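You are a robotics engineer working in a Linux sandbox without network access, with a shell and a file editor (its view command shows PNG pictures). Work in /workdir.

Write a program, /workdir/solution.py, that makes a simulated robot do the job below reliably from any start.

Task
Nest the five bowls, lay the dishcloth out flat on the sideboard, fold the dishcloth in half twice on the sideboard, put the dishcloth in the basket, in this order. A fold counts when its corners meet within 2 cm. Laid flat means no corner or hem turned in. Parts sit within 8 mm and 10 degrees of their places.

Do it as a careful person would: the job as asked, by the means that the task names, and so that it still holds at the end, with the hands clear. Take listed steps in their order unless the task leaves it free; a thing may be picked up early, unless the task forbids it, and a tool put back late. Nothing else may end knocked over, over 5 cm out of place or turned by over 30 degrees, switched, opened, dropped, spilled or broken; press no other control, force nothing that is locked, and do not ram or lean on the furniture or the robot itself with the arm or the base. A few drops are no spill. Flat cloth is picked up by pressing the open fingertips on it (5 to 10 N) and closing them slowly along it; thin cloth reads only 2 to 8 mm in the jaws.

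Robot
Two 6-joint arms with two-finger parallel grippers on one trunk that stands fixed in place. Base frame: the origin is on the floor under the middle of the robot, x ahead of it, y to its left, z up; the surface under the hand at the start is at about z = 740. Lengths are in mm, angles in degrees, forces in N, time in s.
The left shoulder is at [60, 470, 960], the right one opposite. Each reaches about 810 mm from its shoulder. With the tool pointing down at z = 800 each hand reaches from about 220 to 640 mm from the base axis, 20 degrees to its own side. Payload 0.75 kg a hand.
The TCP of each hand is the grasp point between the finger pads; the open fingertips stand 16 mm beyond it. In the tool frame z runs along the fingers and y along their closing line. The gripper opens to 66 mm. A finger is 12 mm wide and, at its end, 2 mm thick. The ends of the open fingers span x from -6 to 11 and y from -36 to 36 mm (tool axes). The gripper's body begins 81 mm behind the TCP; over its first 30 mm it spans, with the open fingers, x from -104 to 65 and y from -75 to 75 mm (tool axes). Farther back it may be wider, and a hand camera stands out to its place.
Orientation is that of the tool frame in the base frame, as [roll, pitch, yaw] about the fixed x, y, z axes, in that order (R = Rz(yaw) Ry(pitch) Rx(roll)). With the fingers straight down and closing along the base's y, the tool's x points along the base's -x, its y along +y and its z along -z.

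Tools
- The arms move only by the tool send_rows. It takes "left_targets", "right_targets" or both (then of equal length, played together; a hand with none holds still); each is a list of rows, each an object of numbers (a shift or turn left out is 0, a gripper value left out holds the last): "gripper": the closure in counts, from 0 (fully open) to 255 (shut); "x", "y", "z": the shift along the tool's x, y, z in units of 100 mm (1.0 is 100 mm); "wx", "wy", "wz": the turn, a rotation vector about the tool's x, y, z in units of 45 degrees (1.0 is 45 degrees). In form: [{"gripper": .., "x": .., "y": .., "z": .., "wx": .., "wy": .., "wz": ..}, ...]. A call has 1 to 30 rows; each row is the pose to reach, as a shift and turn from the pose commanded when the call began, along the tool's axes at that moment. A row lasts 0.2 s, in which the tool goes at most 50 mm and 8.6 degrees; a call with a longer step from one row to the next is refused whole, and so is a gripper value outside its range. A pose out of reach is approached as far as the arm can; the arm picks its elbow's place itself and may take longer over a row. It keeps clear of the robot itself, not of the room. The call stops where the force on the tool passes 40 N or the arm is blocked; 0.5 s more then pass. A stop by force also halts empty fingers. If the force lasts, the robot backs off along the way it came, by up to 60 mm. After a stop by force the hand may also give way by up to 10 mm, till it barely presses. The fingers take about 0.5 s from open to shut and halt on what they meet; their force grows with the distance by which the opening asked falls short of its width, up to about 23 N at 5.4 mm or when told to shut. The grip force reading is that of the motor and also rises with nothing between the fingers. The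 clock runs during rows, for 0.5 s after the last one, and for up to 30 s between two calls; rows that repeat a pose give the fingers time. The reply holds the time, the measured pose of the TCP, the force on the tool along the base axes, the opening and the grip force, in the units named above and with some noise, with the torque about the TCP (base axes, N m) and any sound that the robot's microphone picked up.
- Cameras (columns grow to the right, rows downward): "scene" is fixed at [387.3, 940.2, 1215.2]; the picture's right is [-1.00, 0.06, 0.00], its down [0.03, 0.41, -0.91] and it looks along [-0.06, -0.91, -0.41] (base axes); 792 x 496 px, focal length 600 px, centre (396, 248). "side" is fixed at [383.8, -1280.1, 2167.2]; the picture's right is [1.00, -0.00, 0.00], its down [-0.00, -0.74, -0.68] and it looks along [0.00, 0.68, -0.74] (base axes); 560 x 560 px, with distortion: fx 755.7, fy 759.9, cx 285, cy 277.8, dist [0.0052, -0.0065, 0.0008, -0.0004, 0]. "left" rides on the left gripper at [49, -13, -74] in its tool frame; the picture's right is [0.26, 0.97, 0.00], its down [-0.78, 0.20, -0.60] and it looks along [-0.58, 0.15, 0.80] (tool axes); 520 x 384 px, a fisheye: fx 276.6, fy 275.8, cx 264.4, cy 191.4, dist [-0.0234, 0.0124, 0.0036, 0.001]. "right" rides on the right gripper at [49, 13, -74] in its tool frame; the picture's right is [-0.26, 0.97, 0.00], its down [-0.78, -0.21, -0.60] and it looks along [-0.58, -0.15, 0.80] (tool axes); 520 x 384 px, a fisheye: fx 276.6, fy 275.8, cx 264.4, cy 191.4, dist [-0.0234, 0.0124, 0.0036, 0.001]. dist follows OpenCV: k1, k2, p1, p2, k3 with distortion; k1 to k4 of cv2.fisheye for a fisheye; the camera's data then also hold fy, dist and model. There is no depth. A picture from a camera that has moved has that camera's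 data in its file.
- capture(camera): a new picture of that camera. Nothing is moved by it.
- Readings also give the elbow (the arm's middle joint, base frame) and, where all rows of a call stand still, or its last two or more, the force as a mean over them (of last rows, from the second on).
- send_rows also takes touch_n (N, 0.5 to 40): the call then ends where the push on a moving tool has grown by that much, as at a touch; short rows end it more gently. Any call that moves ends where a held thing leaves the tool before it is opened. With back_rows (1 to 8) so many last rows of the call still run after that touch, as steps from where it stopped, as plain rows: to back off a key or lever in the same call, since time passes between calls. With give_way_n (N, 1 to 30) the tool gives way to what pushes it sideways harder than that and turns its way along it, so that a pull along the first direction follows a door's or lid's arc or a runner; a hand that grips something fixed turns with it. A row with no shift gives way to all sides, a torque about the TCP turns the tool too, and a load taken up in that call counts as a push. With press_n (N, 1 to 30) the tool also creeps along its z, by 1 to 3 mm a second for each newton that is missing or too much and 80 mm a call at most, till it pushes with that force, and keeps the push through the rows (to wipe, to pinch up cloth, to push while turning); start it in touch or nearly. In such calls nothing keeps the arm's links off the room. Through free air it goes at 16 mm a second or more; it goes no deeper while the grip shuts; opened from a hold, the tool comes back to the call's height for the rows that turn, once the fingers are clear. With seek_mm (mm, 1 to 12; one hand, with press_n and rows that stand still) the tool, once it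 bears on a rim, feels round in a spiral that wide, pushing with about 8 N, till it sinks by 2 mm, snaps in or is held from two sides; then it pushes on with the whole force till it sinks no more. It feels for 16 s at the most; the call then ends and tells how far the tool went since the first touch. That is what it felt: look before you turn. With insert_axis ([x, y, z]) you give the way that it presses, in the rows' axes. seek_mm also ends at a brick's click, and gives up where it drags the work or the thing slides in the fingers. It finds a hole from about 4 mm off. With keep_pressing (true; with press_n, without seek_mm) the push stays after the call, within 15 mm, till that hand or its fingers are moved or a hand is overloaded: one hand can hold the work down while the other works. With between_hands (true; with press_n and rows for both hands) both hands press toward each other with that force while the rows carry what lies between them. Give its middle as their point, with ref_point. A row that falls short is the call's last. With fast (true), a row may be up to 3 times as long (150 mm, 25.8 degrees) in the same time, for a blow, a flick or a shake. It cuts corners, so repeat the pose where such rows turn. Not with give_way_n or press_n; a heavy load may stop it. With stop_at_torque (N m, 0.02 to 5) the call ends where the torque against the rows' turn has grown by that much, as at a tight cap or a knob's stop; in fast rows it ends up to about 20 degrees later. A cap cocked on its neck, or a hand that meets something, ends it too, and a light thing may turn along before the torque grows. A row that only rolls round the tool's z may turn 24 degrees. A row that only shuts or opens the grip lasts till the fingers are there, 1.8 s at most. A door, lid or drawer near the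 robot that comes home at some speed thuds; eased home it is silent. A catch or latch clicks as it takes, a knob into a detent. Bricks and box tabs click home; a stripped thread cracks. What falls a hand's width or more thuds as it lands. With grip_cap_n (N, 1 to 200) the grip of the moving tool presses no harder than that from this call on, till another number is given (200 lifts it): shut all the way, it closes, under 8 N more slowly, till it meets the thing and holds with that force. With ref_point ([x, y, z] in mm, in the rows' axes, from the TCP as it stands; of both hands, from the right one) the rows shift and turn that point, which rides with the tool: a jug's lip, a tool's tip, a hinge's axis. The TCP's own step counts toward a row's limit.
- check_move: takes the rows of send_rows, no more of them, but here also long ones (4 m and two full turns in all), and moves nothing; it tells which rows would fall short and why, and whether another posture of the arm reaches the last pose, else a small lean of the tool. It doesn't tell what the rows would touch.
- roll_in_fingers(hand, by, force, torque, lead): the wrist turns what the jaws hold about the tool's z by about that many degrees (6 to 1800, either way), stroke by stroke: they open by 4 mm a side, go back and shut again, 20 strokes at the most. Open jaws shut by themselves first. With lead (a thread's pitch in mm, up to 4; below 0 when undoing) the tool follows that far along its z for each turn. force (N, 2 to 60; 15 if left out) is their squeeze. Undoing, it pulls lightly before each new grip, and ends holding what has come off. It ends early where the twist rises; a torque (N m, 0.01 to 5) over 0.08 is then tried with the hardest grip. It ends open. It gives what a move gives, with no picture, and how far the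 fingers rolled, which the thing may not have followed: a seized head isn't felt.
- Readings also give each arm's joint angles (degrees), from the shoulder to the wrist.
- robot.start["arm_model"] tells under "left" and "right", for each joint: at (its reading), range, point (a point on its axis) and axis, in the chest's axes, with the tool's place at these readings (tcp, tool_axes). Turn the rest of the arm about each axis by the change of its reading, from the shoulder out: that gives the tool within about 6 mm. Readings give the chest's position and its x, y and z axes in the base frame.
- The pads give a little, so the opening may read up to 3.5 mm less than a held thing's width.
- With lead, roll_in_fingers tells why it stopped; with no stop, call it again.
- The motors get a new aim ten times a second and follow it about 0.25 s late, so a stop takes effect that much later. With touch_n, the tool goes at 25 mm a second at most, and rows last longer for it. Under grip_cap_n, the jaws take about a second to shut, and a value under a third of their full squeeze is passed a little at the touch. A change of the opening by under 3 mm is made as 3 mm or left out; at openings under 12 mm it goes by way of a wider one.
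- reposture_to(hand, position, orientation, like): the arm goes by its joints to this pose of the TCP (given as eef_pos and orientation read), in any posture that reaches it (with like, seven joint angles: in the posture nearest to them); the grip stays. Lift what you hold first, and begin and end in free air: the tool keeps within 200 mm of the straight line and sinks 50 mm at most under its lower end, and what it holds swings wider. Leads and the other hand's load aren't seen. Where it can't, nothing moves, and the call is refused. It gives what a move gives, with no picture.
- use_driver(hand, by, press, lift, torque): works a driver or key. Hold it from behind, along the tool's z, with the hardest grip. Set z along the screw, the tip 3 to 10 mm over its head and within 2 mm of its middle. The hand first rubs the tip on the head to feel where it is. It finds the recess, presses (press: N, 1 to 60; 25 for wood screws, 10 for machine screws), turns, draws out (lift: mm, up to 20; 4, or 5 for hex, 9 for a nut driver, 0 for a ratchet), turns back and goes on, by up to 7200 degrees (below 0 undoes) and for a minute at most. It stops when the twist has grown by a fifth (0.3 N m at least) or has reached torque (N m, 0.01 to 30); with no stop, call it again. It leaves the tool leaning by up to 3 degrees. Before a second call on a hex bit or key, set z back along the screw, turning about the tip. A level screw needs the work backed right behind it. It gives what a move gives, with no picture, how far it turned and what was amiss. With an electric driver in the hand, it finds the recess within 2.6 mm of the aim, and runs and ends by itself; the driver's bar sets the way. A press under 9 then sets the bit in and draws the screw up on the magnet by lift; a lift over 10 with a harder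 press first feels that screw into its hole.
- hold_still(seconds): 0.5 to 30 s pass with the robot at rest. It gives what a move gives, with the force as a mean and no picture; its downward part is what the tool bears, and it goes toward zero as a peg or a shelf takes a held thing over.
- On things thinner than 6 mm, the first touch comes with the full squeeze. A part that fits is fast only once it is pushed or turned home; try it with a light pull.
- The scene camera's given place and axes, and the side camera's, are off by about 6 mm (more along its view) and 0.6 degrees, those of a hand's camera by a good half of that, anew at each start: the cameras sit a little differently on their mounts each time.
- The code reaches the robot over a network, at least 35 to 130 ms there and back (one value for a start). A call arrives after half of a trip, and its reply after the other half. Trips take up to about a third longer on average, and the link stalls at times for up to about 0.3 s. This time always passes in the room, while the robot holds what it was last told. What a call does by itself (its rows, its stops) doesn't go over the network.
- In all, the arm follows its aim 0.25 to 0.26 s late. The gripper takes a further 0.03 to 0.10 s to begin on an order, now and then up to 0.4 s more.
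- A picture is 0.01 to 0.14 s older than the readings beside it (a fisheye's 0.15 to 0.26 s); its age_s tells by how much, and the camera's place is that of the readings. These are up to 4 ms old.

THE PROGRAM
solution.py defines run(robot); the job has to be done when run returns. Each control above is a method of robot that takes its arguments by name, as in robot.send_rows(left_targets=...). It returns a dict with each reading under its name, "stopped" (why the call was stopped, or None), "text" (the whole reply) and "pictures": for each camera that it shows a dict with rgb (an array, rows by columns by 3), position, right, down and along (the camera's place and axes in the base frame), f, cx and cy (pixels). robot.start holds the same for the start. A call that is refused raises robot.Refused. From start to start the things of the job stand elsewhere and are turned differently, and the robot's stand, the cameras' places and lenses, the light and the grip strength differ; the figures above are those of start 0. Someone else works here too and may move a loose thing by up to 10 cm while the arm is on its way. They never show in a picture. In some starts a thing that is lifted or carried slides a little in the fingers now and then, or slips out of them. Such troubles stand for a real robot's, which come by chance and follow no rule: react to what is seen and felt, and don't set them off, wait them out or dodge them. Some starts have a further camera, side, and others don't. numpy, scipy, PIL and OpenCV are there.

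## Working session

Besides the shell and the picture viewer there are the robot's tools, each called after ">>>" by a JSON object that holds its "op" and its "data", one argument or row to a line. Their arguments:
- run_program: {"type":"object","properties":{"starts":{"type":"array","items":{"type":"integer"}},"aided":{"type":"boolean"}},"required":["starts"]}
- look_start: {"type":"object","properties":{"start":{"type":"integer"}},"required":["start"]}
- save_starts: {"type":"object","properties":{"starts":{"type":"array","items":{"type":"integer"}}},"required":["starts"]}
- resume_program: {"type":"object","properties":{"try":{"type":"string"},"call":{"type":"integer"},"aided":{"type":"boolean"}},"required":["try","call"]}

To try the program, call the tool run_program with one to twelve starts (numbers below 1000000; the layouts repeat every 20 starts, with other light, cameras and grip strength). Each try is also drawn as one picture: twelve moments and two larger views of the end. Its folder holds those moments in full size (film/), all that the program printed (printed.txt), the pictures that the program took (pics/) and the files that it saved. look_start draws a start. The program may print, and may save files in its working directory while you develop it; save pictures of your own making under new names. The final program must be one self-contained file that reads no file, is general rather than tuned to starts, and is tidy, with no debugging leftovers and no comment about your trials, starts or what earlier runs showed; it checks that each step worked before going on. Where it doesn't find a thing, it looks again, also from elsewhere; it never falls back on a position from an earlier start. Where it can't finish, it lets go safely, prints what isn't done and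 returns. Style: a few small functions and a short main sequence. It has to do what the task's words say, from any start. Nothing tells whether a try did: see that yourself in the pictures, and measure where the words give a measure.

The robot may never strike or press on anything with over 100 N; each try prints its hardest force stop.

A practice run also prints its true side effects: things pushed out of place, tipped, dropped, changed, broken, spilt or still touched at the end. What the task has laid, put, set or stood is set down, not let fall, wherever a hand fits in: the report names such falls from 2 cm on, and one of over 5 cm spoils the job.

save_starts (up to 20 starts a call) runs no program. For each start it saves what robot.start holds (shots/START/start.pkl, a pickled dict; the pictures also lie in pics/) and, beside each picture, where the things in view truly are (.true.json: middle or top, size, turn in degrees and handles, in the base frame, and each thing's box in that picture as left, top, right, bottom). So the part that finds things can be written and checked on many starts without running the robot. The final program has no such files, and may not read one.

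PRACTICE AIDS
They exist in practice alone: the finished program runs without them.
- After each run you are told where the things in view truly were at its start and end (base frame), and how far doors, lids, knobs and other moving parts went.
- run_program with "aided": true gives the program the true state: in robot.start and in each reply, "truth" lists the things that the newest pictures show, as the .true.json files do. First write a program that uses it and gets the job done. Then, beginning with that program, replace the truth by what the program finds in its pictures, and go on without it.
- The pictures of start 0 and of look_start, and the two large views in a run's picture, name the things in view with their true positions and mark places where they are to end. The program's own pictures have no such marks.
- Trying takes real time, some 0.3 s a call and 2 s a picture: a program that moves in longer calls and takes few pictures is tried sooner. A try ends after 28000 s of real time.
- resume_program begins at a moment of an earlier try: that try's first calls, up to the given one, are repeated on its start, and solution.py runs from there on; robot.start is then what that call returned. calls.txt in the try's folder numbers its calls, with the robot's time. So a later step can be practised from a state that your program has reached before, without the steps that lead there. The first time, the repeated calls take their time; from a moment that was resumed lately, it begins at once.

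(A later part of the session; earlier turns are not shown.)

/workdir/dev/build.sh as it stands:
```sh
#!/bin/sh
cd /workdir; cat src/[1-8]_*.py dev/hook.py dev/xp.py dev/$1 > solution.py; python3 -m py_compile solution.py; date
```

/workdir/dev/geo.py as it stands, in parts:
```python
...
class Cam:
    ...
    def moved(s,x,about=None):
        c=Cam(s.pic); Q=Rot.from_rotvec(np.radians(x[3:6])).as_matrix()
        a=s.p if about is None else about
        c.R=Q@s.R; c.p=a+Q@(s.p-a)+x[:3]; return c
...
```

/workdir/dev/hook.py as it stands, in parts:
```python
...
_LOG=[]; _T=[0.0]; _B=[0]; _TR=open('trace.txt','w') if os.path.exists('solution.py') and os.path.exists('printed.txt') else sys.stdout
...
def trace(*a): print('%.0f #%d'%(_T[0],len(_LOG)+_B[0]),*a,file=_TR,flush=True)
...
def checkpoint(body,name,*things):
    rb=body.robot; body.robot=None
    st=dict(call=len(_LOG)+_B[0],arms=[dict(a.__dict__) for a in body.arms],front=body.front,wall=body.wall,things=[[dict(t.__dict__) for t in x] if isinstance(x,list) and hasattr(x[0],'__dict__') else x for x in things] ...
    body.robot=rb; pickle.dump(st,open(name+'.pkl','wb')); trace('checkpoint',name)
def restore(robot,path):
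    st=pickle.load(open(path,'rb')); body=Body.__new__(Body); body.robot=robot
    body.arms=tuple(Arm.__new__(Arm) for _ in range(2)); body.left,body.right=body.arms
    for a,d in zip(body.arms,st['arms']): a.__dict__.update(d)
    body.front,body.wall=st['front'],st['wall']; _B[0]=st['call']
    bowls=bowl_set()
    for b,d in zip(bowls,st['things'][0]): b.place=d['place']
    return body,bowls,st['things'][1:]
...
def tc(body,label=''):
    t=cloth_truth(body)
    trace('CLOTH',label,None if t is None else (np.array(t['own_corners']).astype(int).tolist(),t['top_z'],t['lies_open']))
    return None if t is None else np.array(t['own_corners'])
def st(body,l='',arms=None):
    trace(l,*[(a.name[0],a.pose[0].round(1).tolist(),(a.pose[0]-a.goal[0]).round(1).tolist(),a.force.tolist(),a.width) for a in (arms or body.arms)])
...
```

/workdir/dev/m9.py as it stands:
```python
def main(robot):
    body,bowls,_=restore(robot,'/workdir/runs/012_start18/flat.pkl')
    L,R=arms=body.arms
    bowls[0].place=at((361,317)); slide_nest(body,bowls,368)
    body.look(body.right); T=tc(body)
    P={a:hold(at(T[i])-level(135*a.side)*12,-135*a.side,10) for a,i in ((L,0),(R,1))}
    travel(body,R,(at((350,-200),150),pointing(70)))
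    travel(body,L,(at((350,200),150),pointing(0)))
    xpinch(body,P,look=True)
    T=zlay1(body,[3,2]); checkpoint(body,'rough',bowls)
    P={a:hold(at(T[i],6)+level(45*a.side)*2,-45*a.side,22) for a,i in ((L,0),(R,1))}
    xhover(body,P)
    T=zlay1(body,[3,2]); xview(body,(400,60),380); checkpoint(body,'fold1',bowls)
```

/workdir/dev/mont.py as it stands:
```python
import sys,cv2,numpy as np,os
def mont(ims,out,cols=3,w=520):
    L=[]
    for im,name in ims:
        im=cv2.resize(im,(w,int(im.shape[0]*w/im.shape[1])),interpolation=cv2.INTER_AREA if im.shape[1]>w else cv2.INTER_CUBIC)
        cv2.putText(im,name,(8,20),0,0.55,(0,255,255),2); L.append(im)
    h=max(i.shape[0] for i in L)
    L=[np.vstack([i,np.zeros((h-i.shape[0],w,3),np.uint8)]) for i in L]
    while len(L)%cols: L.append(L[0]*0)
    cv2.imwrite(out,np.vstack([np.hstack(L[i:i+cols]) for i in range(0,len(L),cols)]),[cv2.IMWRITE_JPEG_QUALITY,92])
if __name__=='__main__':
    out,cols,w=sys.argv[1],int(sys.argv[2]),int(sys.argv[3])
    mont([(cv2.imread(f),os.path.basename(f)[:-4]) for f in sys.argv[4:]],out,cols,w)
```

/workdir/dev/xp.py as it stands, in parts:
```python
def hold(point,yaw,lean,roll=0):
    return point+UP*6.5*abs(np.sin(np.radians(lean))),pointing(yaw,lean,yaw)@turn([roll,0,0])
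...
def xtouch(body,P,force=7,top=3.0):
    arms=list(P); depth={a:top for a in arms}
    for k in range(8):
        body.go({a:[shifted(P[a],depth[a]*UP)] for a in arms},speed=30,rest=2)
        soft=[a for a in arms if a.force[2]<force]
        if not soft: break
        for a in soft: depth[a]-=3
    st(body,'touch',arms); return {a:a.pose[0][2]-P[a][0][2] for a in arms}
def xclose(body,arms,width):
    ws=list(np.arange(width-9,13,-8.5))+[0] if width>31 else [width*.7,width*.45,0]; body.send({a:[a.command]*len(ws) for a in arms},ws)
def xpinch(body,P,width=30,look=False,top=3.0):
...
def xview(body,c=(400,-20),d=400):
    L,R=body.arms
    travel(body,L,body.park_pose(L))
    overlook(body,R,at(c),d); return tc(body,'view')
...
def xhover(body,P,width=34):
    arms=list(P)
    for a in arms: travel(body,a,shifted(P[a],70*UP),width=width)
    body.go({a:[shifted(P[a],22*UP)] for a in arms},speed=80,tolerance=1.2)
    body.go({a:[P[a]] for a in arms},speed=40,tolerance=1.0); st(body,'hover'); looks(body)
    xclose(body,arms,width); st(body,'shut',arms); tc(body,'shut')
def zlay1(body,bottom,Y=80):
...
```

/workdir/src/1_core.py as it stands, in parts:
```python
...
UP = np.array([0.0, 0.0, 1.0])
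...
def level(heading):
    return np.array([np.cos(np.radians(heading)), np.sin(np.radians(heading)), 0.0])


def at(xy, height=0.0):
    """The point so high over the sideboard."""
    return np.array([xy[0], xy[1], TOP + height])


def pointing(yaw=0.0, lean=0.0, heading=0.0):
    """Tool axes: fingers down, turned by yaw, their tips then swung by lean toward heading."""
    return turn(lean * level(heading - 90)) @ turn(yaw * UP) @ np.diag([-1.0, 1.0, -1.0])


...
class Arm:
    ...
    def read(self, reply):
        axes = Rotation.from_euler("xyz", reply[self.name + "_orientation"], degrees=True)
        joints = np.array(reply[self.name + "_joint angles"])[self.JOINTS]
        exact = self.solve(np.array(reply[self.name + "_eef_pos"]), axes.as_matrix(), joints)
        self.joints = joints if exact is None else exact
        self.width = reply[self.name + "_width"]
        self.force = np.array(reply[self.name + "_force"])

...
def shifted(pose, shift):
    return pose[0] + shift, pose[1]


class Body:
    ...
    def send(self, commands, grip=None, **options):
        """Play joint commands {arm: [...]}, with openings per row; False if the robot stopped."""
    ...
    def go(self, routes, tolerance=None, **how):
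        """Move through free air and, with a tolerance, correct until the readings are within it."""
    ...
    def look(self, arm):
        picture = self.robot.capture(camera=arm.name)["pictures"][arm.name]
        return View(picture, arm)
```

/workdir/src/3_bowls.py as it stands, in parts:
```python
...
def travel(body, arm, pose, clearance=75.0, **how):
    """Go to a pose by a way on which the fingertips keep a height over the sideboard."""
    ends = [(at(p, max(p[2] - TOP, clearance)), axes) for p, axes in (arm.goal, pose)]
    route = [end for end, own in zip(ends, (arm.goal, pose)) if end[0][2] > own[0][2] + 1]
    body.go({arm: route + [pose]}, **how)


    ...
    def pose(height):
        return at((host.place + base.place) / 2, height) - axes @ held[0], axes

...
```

```bash
cd /workdir && cat runs/019_start18/trace.txt | cut -c1-200; python3 dev/mont.py v/a.jpg 6 330 $(ls runs/019_start18/pics/*.png | tail -n +5)
```

```text
265 #165 [ 4.8 -6.  -3.7] [ 0.8 -0.3 -0.5]
267 #168 CLOTH  ([[291, 198, 741], [289, -161, 741], [562, -166, 747], [566, 183, 741]], 749.0, 1.0)
288 #176 touch ('l', [300.5, 189.3, 743.5], [1.0, -0.2, 2.4], [-0.7, 1.2, 9.6], 29.8) ('r', [297.7, -151.1, 744.2], [0.2, 1.4, 3.1], [-1.9, -3.4, 10.9], 29.8)
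294 #179 shut ('l', [301.4, 186.8, 743.5], [1.9, -2.8, 2.4], [-0.4, -1.0, 8.9], 4.6) ('r', [298.4, -148.1, 744.1], [1.0, 4.4, 3.0], [-2.0, -2.1, 9.4], 2.4)
294 #181 CLOTH shut ([[303, 183, 741], [297, -149, 741], [551, -167, 747], [557, 186, 741]], 753.0, 1.0)
296 #182 !! send_rows stopped in row 4 (left hand): the held thing left the tool; the commanded pose is now the measured one
296 #182 Traceback (most recent call last):
  File "solution.py", line 805, in run
    try: main(Tap(robot))
         ~~~~^^^^^^^^^^^^
  File "solution.py", line 914, in main
    T=zlay1(body,[3,2]); checkpoint(body,'rough',bowls)
  File "solution.py", line 896, in zlay1
    body.go({a:[shifted(a.goal,50*UP)] for a in arms},speed=60,rest=2); looks(body)
    ~~~~~~~^^^^^^^^^^^^^^^^^^^^^^^^^^^^^^^^^^^^^^^^^^^^^^^^^^^^^^^^^^^
  File "solution.py", line 240, in go
    raise Unfinished("an arm met something on its way")
<run_path>.Unfinished: an arm met something on its way
```

View /workdir/v/a.jpg

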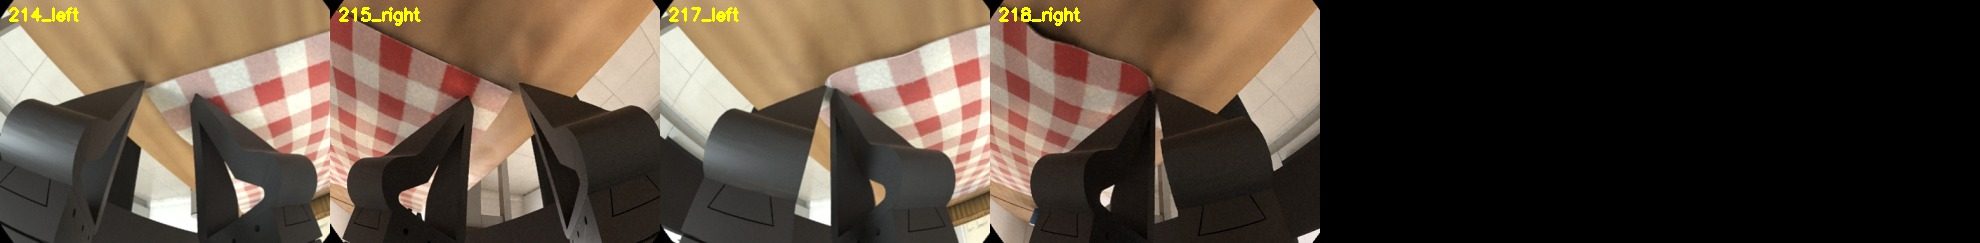

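```bash
cd /workdir && cat > dev/crop.py <<'E'
import sys,cv2,numpy as np,os
# crop.py out cols x y w h k files...
out,cols,x,y,w,h=sys.argv[1],*map(int,sys.argv[2:7]); k=float(sys.argv[7]); L=[]
for f in sys.argv[8:]:
    im=cv2.resize(cv2.imread(f)[y:y+h,x:x+w],None,fx=k,fy=k,interpolation=cv2.INTER_CUBIC)
    im=(255*(im/255.)**0.75).astype(np.uint8)
    cv2.putText(im,os.path.basename(f)[:-4],(5,16),0,0.5,(0,255,255),1); L.append(im)
while len(L)%cols: L.append(L[0]*0)
cv2.imwrite(out,np.vstack([np.hstack(L[i:i+cols]) for i in range(0,len(L),cols)]),[cv2.IMWRITE_JPEG_QUALITY,92])
E
P=runs/019_start18/pics; Q=runs/017_start18/pics; python3 dev/crop.py v/a.jpg 4 180 80 170 150 2.6 $P/214_left.png $P/217_left.png $P/215_right.png $P/218_right.png $Q/206_left.png $Q/209_left.png $Q/207_right.png $Q/210_right.png
```

```text
(no output)
```

View /workdir/v/a.jpg

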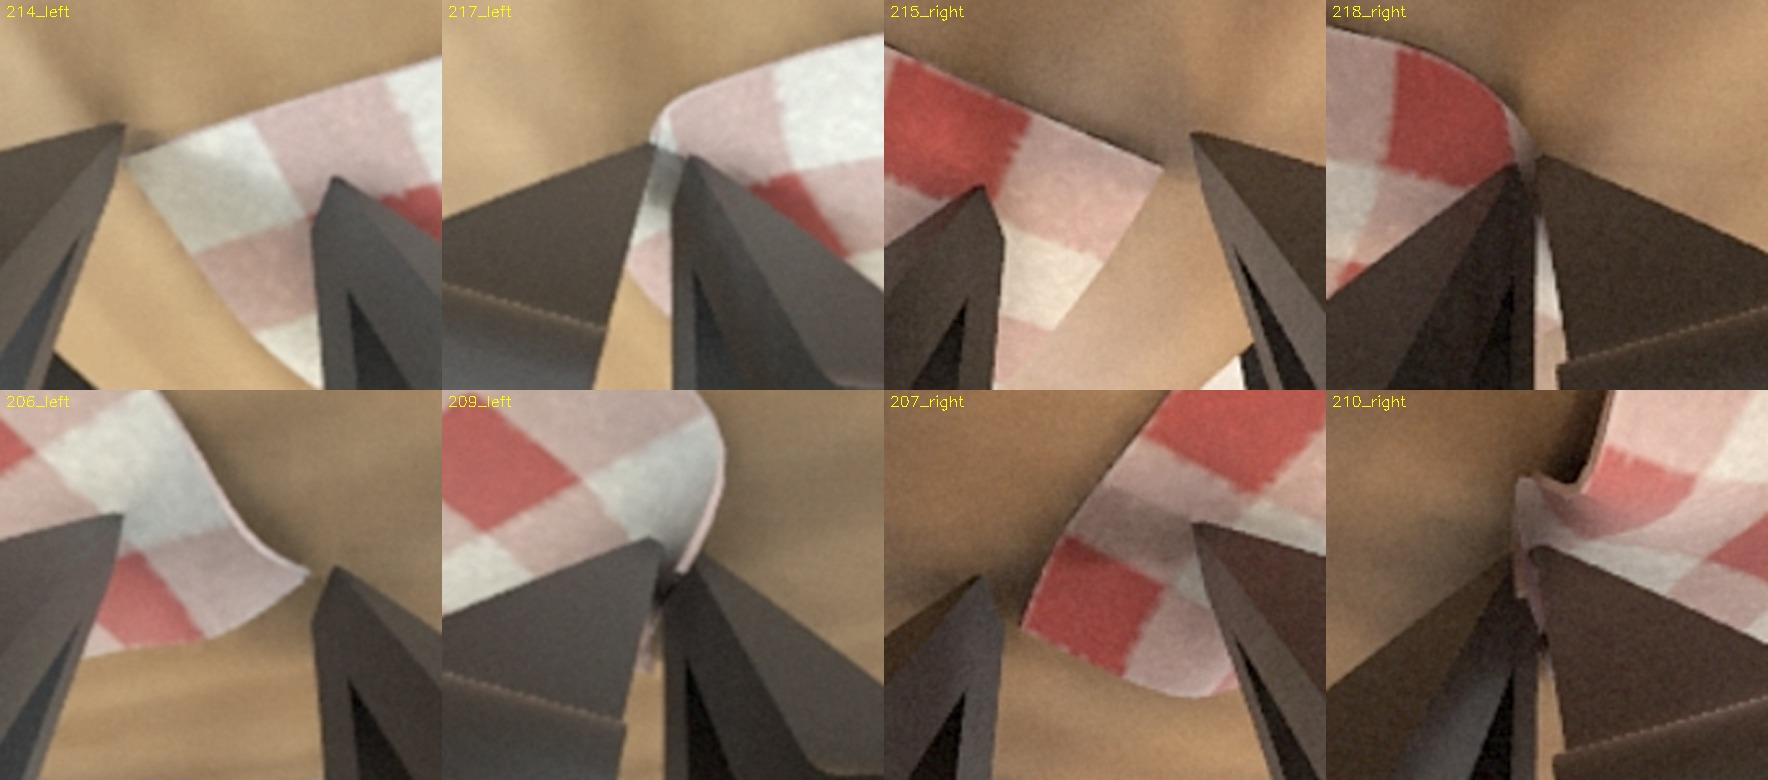

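```bash
cd /workdir
python3 - <<'E'
s=open('dev/m9.py').read()
s=s.replace("*12,-135*a.side,10)","*18,-135*a.side,6)").replace("xpinch(body,P,look=True)","checkpoint(body,'moved',bowls); xpinch(body,P,42,look=True)")
open('dev/m9.py','w').write(s)
E
sh dev/build.sh m9.py
```

```text
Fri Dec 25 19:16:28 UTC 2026
```

>>> {"op": "resume_program", "data": {
  "try": "012_start18",
  "call": 160,
  "aided": true
}}

```text
start 18: the program ran to its end; ended at 302 s after 27 calls; force stops 0; side effects: dish cloth is still touched; picture: runs/020_start18/film.png
truly, at the start (base frame, mm): blue prep bowl middle [361.0, 168.0, 765.0], turned -100.0 degrees; green prep bowl middle [542.0, 362.0, 763.0], turned -95.0 degrees; yellow prep bowl middle [396.0, 384.0, 761.0], turned -90.0 degrees; orange prep bowl middle [585.0, 124.0, 759.0], turned -90.0 degrees; red prep bowl middle [557.0, 233.0, 757.0], turned -62.0 degrees; dishcloth middle [417.0, -27.0, 753.0], its own corners [[337.0, 77.0, 741.0], [332.0, -116.0, 741.0], [520.0, -131.0, 751.0], [513.0, 61.0, 741.0]], 40% lying open; sideboard top [448.0, -30.0, 740.0], turned 90.0 degrees; cloth basket top [440.0, -355.0, 744.0], turned -90.0 degrees; basket middle [440.0, -355.0, 762.0], turned -90.0 degrees
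truly, at the end (base frame, mm): blue prep bowl middle [364.0, 366.0, 765.0], turned -102.0 degrees; green prep bowl middle [364.0, 368.0, 767.0], turned -92.0 degrees; yellow prep bowl middle [362.0, 369.0, 769.0], turned -91.0 degrees; orange prep bowl middle [360.0, 367.0, 771.0], turned -167.0 degrees; red prep bowl middle [361.0, 366.0, 773.0], turned -60.0 degrees; dishcloth middle [415.0, -1.0, 743.0], its own corners [[277.0, 179.0, 742.0], [300.0, -148.0, 766.0], [548.0, -178.0, 747.0], [546.0, 177.0, 741.0]], 100% lying open; sideboard top [448.0, -30.0, 740.0], turned 90.0 degrees; cloth basket top [440.0, -355.0, 744.0], turned -90.0 degrees; basket middle [440.0, -355.0, 762.0], turned -90.0 degrees
body.go({a:[shifted(a.goal,50*UP)] for a in arms},speed=60,rest=2); looks(body)
    ~~~~~~~^^^^^^^^^^^^^^^^^^^^^^^^^^^^^^^^^^^^^^^^^^^^^^^^^^^^^^^^^^^
  File "solution.py", line 240, in go
    raise Unfinished("an arm met something on its way")
<run_path>.Unfinished: an arm met something on its way
```

```bash
cd /workdir && cat runs/020_start18/trace.txt | cut -c1-200; python3 dev/mont.py v/a.jpg 6 330 $(ls runs/020_start18/pics/*.png | tail -n +5)
```

```text
265 #165 [ 5.1 -5.7 -3.9] [ 0.6 -0.5 -0.1]
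267 #168 CLOTH  ([[291, 198, 741], [289, -161, 741], [562, -166, 747], [566, 183, 741]], 749.0, 1.0)
274 #170 checkpoint moved
293 #181 touch ('l', [305.8, 183.6, 743.0], [2.1, -1.7, 5.3], [-2.6, 3.7, 12.1], 41.6) ('r', [303.7, -146.5, 743.2], [1.9, 1.8, 5.6], [-2.6, -3.3, 11.6], 41.8)
300 #184 shut ('l', [306.3, 180.1, 743.0], [2.6, -5.2, 5.3], [-3.1, 0.5, 10.5], 1.4) ('r', [304.9, -142.6, 743.7], [3.2, 5.7, 6.0], [-2.0, -0.5, 7.7], 2.2)
300 #186 CLOTH shut ([[305, 177, 740], [302, -142, 741], [549, -170, 747], [550, 185, 741]], 753.0, 0.99)
302 #187 !! send_rows stopped in row 4 (left hand): the held thing left the tool; the commanded pose is now the measured one
302 #187 Traceback (most recent call last):
  File "solution.py", line 805, in run
    try: main(Tap(robot))
         ~~~~^^^^^^^^^^^^
  File "solution.py", line 914, in main
    T=zlay1(body,[3,2]); checkpoint(body,'rough',bowls)
  File "solution.py", line 896, in zlay1
    body.go({a:[shifted(a.goal,50*UP)] for a in arms},speed=60,rest=2); looks(body)
    ~~~~~~~^^^^^^^^^^^^^^^^^^^^^^^^^^^^^^^^^^^^^^^^^^^^^^^^^^^^^^^^^^^
  File "solution.py", line 240, in go
    raise Unfinished("an arm met something on its way")
<run_path>.Unfinished: an arm met something on its way
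```

View /workdir/v/a.jpg

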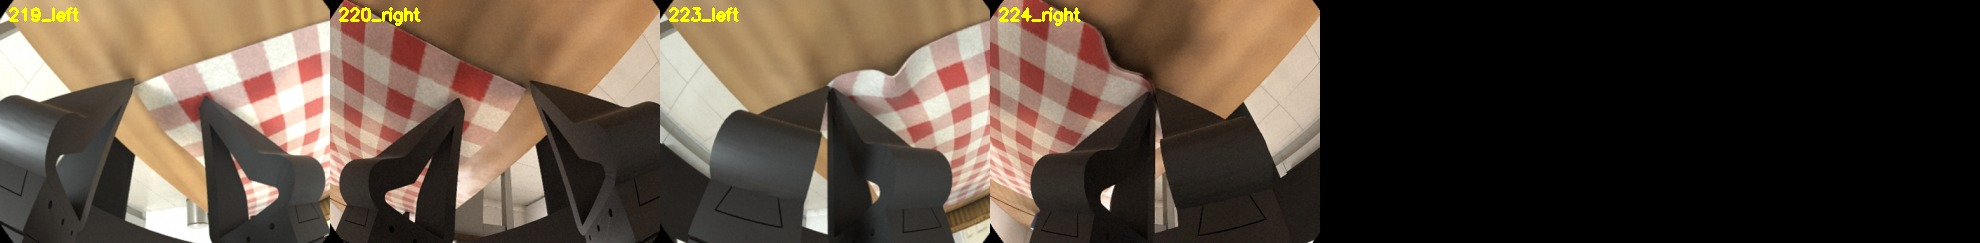

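```bash
cd /workdir && cat >> dev/xp.py <<'E'
def xpinch1(body,a,P,width,film=False,force=8):
    travel(body,a,shifted(P,70*UP),width=width)
    body.go({a:[shifted(P,20*UP)]},speed=80,tolerance=1.2)
    xtouch(body,{a:P},force); trace('M',(np.array(_LOG[-1][2][a.name+'_moment'])@a.pose[1]).round(2))
    if film:
        body.look(a)
        for w in (width*.75,width*.52,width*.3,0):
            body.send({a:[a.command]},[w]); body.look(a)
    else: xclose(body,[a],width)
    st(body,'shut',[a]); tc(body,'shut')
E
cat > dev/m9.py <<'E'
def main(robot):
    body,bowls,_=restore(robot,'/workdir/runs/020_start18/moved.pkl')
    L,R=arms=body.arms
    travel(body,R,(at((350,-200),150),pointing(70)))
    travel(body,L,(at((350,200),150),pointing(0)))
    body.look(R)
    for a,i in ((L,0),(R,1)):
        T=tc(body); P=hold(at(T[i])-level(135*a.side)*15,-135*a.side,6)
        xpinch1(body,a,P,36,True)
        body.go({a:[shifted(P,20*UP),shifted(P,np.array([8,-35*a.side,25]))]},speed=50); body.look(a)
    T=zlay1(body,[3,2]); checkpoint(body,'rough',bowls)
    P={a:hold(at(T[i],6)+level(45*a.side)*2,-45*a.side,22) for a,i in ((L,0),(R,1))}
    xhover(body,P)
    T=zlay1(body,[3,2]); xview(body,(400,60),380); checkpoint(body,'fold1',bowls)
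E
sh dev/build.sh m9.py
```

```text
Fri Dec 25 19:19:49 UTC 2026
```

>>> {"op": "resume_program", "data": {
  "try": "020_start18",
  "call": 170,
  "aided": true
}}

```text
start 18: the program ran to its end; ended at 385 s after 84 calls; force stops 0; side effects: none; picture: runs/021_start18/film.png
truly, at the start (base frame, mm): blue prep bowl middle [361.0, 168.0, 765.0], turned -100.0 degrees; green prep bowl middle [542.0, 362.0, 763.0], turned -95.0 degrees; yellow prep bowl middle [396.0, 384.0, 761.0], turned -90.0 degrees; orange prep bowl middle [585.0, 124.0, 759.0], turned -90.0 degrees; red prep bowl middle [557.0, 233.0, 757.0], turned -62.0 degrees; dishcloth middle [417.0, -27.0, 753.0], its own corners [[337.0, 77.0, 741.0], [332.0, -116.0, 741.0], [520.0, -131.0, 751.0], [513.0, 61.0, 741.0]], 40% lying open; sideboard top [448.0, -30.0, 740.0], turned 90.0 degrees; cloth basket top [440.0, -355.0, 744.0], turned -90.0 degrees; basket middle [440.0, -355.0, 762.0], turned -90.0 degrees
truly, at the end (base frame, mm): blue prep bowl middle [364.0, 366.0, 765.0], turned -102.0 degrees; green prep bowl middle [364.0, 368.0, 767.0], turned -92.0 degrees; yellow prep bowl middle [362.0, 369.0, 769.0], turned -91.0 degrees; orange prep bowl middle [360.0, 367.0, 771.0], turned -167.0 degrees; red prep bowl middle [361.0, 366.0, 773.0], turned -60.0 degrees; dishcloth middle [438.0, -11.0, 752.0], its own corners [[541.0, 101.0, 741.0], [404.0, -100.0, 759.0], [421.0, -100.0, 741.0], [482.0, 148.0, 741.0]], 41% lying open; sideboard top [448.0, -30.0, 740.0], turned 90.0 degrees; cloth basket top [440.0, -355.0, 744.0], turned -90.0 degrees
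```

```bash
cd /workdir && cat runs/021_start18/trace.txt | cut -c1-200 | grep -v '^  '; python3 dev/crop.py v/a.jpg 6 160 40 210 190 1.5 $(ls runs/021_start18/pics/*.png | tail -n +3 | head -12)
```

```text
276 #173 CLOTH  ([[291, 198, 741], [289, -161, 741], [562, -166, 747], [566, 183, 741]], 749.0, 1.0)
287 #178 touch ('l', [302.1, 187.5, 743.1], [0.5, 0.0, 5.4], [-4.8, 3.7, 14.1], 35.5)
287 #178 M [0.02 0.08 0.01]
293 #187 shut ('l', [304.2, 185.6, 743.0], [2.6, -1.8, 5.3], [-2.0, 2.7, 12.4], 1.6)
293 #187 CLOTH shut ([[312, 191, 755], [277, -144, 741], [551, -149, 748], [540, 205, 741]], 757.0, 0.99)
295 #189 CLOTH  ([[318, 159, 777], [277, -144, 741], [551, -149, 748], [533, 206, 741]], 778.0, 0.95)
304 #194 touch ('r', [289.6, -133.3, 743.4], [2.0, 0.1, 2.7], [-1.1, -1.5, 8.3], 35.8)
304 #194 M [-0.07  0.1  -0.  ]
313 #203 shut ('r', [290.5, -131.6, 743.4], [2.9, 1.8, 2.7], [1.2, 1.4, 12.1], 2.5)
313 #203 CLOTH shut ([[319, 157, 777], [288, -132, 741], [542, -157, 745], [530, 199, 741]], 778.0, 0.97)
324 #209 CLOTH hang ([[492, 239, 1030], [506, -73, 1020], [505, -103, 761], [513, 247, 768]], 1040.0, 0.14)
324 #209 GRIPS [array([10.6, 25.2]), array([36.5, 21.1])]
330 #212 CLOTH apex ([[307, 256, 871], [318, -61, 865], [482, -98, 741], [487, 258, 741]], 880.0, 0.65)
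335 #215 laid ('l', [457.3, 250.4, 758.6], [-1.3, 2.6, -1.9], [-6.0, 2.3, 2.6], 1.4) ('r', [458.7, -63.1, 759.0], [0.3, -1.9, -1.4], [-5.1, -5.7, 2.7], 2.2)
335 #215 CLOTH laid ([[450, 258, 768], [461, -62, 757], [481, -98, 741], [487, 258, 741]], 774.0, 0.51)
339 #218 CLOTH released ([[500, 268, 744], [485, -72, 750], [481, -98, 741], [489, 259, 741]], 760.0, 0.52)
339 #221 checkpoint rough
351 #231 hover ('l', [502.0, 269.1, 749.0], [0.6, -0.3, 0.5], [5.8, -3.4, -4.6], 33.7) ('r', [486.3, -73.9, 747.7], [-0.1, -0.5, -0.7], [-6.0, -4.1, 2.7], 34.0)
353 #234 shut ('l', [501.6, 269.8, 748.7], [0.2, 0.4, 0.3], [7.4, -2.7, -4.0], 0.0) ('r', [485.5, -73.1, 747.5], [-0.9, 0.3, -0.9], [-4.0, -4.4, 3.5], 1.7)
353 #234 CLOTH shut ([[500, 265, 741], [487, -74, 751], [485, -102, 741], [489, 257, 741]], 760.0, 0.54)
361 #238 CLOTH hang ([[538, 107, 741], [502, -72, 1020], [481, -138, 758], [482, 148, 741]], 1020.0, 0.32)
361 #238 GRIPS [array([-63.7,  -8.2]), array([52.7, 18.1])]
369 #242 CLOTH apex ([[541, 101, 741], [317, -45, 874], [420, -100, 741], [482, 148, 741]], 874.0, 0.44)
375 #245 laid ('l', [514.9, 257.8, 761.5], [0.0, 0.6, 1.0], [-6.1, 2.7, 3.3], 0.0) ('r', [400.4, -92.4, 760.9], [-0.1, 0.0, 0.5], [-3.8, -6.1, 3.3], 1.4)
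375 #245 CLOTH laid ([[541, 102, 741], [403, -93, 764], [420, -99, 741], [482, 148, 741]], 792.0, 0.4)
379 #248 CLOTH released ([[541, 101, 741], [404, -100, 759], [421, -100, 741], [482, 148, 741]], 791.0, 0.41)
384 #254 CLOTH view ([[541, 101, 741], [404, -100, 759], [421, -100, 741], [482, 148, 741]], 791.0, 0.41)
384 #254 checkpoint fold1
```

View /workdir/v/a.jpg

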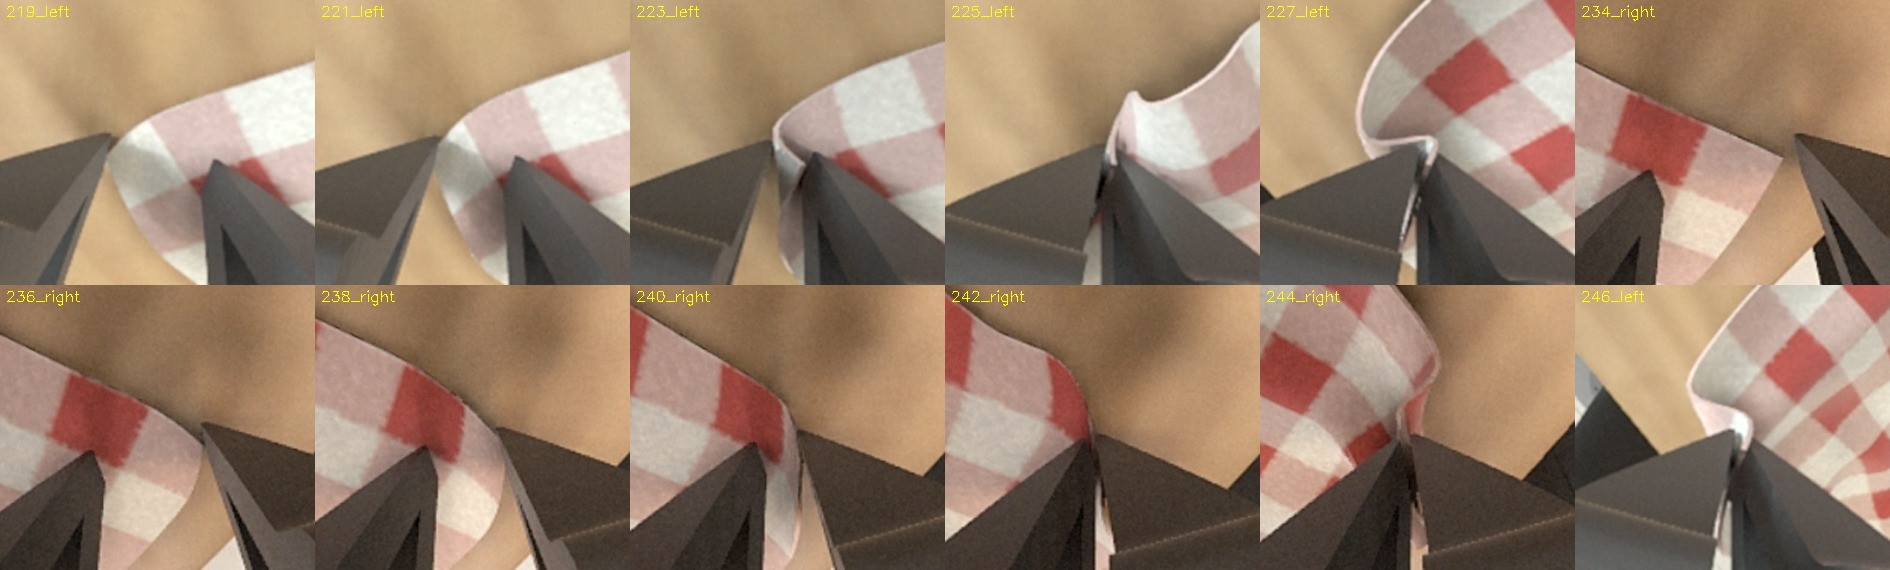

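```bash
cd /workdir
ls runs/021_start18/pics/*.png | tail -n +15 | head -12 | xargs -n1 basename | tr '\n' ' '; python3 dev/mont.py v/a.jpg 4 460 $(ls runs/021_start18/pics/*.png | tail -n +16 | head -12 | grep -v scene | head -8)
```

```text
247_right.png 250_left.png 251_right.png 253_left.png 254_right.png 259_left.png 260_right.png 261_scene.png 272_left.png 273_right.png 276_left.png 277_right.png 
```

View /workdir/v/a.jpg

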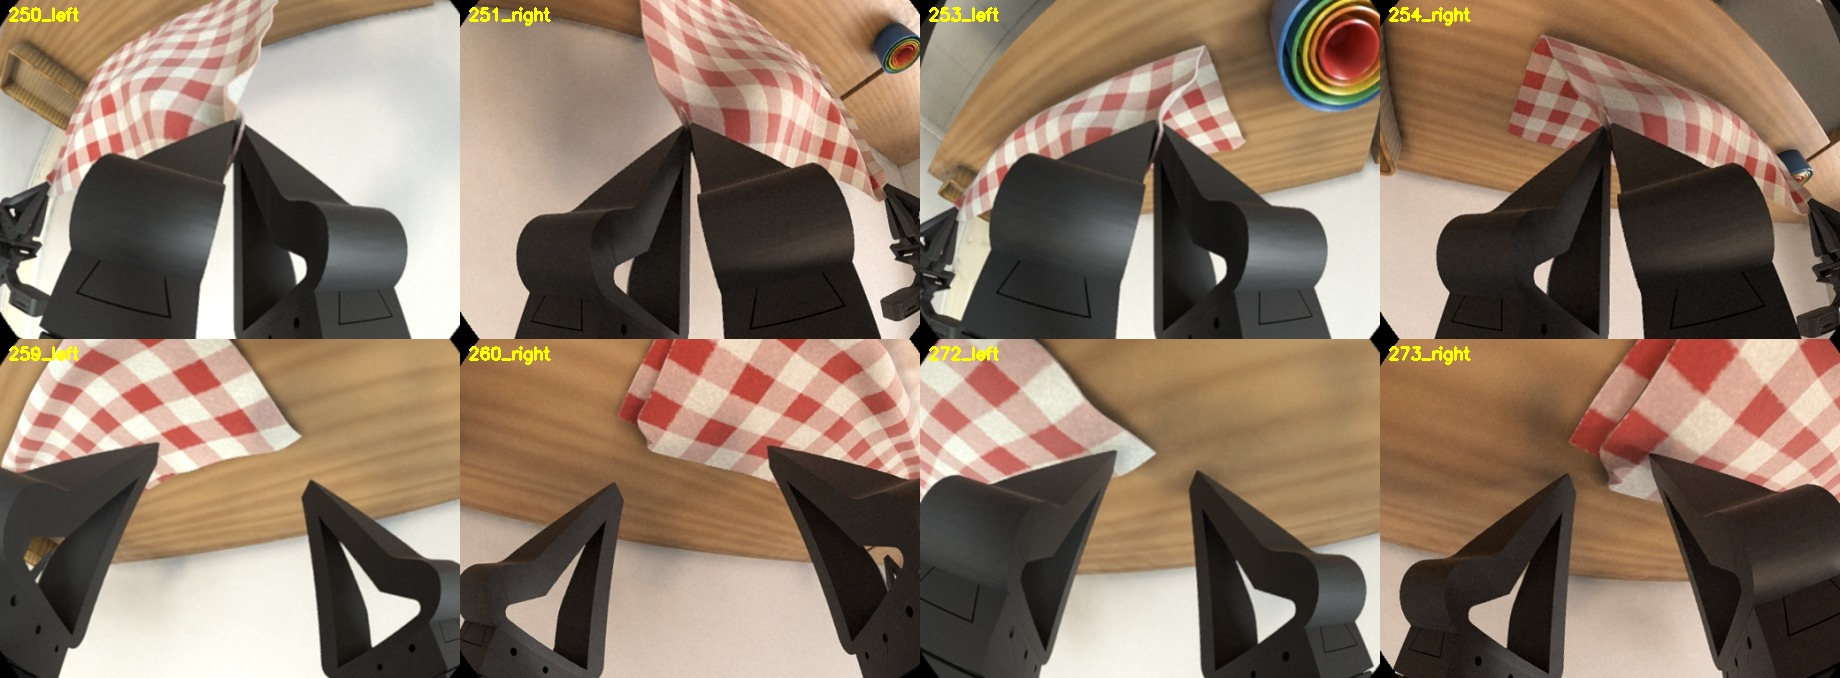

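```bash
cd /workdir && ls -la . src dev && wc -l src/* dev/*
```

```text
.:
total 88
drwxr-xr-x 10 agent agent  4096 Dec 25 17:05 .
drwxr-xr-x 22 root  root   4096 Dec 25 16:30 ..
drwxr-xr-x  2 agent agent  4096 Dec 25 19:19 __pycache__
drwxr-xr-x  2 agent agent  4096 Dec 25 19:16 dev
drwxr-xr-x  2 agent agent  4096 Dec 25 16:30 pics
drwxr-xr-x 29 agent agent  4096 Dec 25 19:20 runs
drwxr-xr-x 22 agent agent  4096 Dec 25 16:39 shots
-rw-r--r--  1 agent agent 44869 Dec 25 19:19 solution.py
drwxr-xr-x  2 agent agent  4096 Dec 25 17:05 src
drwxr-xr-x  3 agent agent  4096 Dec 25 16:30 start0
drwxr-xr-x  2 agent agent  4096 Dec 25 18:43 v

dev:
total 37408
drwxr-xr-x  2 agent agent     4096 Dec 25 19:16 .
drwxr-xr-x 10 agent agent     4096 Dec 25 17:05 ..
-rw-r--r--  1 agent agent     1068 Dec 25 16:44 a1.py
-rw-r--r--  1 agent agent     1047 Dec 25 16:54 a10.py
-rw-r--r--  1 agent agent     1119 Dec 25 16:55 a11.py
-rw-r--r--  1 agent agent     1300 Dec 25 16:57 a12.py
-rw-r--r--  1 agent agent     1922 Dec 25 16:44 a2.py
-rw-r--r--  1 agent agent     1798 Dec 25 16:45 a3.py
-rw-r--r--  1 agent agent      546 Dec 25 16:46 a4.py
-rw-r--r--  1 agent agent     1020 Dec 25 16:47 a5.py
-rw-r--r--  1 agent agent      510 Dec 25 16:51 a6.py
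-rw-r--r--  1 agent agent     2674 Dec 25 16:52 a7.py
-rw-r--r--  1 agent agent      922 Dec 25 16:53 a8.py
-rw-r--r--  1 agent agent      829 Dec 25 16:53 a9.py
-rw-r--r--  1 agent agent     1428 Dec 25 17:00 b1.py
-rw-r--r--  1 agent agent     1720 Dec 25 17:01 b2.py
-rwxr-xr-x  1 agent agent      126 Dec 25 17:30 build.sh
-rw-r--r--  1 agent agent     5665 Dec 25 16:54 bw.py
-rw-r--r--  1 agent agent 38137760 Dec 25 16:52 cal.pkl
-rw-r--r--  1 agent agent      544 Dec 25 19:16 crop.py
-rw-r--r--  1 agent agent     1270 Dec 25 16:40 e1.py
-rw-r--r--  1 agent agent     1675 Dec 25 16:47 e2.py
-rw-r--r--  1 agent agent     4048 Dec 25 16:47 geo.py
-rw-r--r--  1 agent agent     3066 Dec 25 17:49 hook.py
-rw-r--r--  1 agent agent     2989 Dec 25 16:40 lib0.py
-rw-r--r--  1 agent agent      298 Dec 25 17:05 load.py
-rw-r--r--  1 agent agent      529 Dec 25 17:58 m1.py
-rw-r--r--  1 agent agent      689 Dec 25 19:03 m10.py
-rw-r--r--  1 agent agent      413 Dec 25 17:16 m2.py
-rw-r--r--  1 agent agent     1439 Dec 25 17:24 m3.py
-rw-r--r--  1 agent agent     1327 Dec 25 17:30 m4.py
-rw-r--r--  1 agent agent      285 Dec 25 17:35 m5.py
-rw-r--r--  1 agent agent     1110 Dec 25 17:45 m6.py
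-rw-r--r--  1 agent agent     1449 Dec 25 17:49 m7.py
-rw-r--r--  1 agent agent      210 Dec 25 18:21 m8.py
-rw-r--r--  1 agent agent      711 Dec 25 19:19 m9.py
-rw-r--r--  1 agent agent      728 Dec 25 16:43 mont.py
-rw-r--r--  1 agent agent      346 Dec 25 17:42 tlog.py
-rw-r--r--  1 agent agent     1466 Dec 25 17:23 views.py
-rw-r--r--  1 agent agent     4739 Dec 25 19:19 xp.py

src:
total 52
drwxr-xr-x  2 agent agent  4096 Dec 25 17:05 .
drwxr-xr-x 10 agent agent  4096 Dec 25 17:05 ..
-rw-r--r--  1 agent agent 13074 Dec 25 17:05 1_core.py
-rw-r--r--  1 agent agent 13639 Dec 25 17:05 2_view.py
-rw-r--r--  1 agent agent  9640 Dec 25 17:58 3_bowls.py
     278 src/1_core.py
     279 src/2_view.py
     212 src/3_bowls.py
      19 dev/a1.py
      17 dev/a10.py
      20 dev/a11.py
      20 dev/a12.py
      32 dev/a2.py
      31 dev/a3.py
      10 dev/a4.py
       9 dev/a5.py
      10 dev/a6.py
      46 dev/a7.py
      19 dev/a8.py
      13 dev/a9.py
      27 dev/b1.py
      20 dev/b2.py
       2 dev/build.sh
     110 dev/bw.py
   58478 dev/cal.pkl
       9 dev/crop.py
      21 dev/e1.py
      22 dev/e2.py
      77 dev/geo.py
      57 dev/hook.py
      60 dev/lib0.py
       8 dev/load.py
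      12 dev/m1.py
      15 dev/m10.py
       8 dev/m2.py
      24 dev/m3.py
      20 dev/m4.py
       7 dev/m5.py
      16 dev/m6.py
      26 dev/m7.py
       5 dev/m8.py
      14 dev/m9.py
      13 dev/mont.py
       8 dev/tlog.py
      28 dev/views.py
      88 dev/xp.py
   60190 total
```

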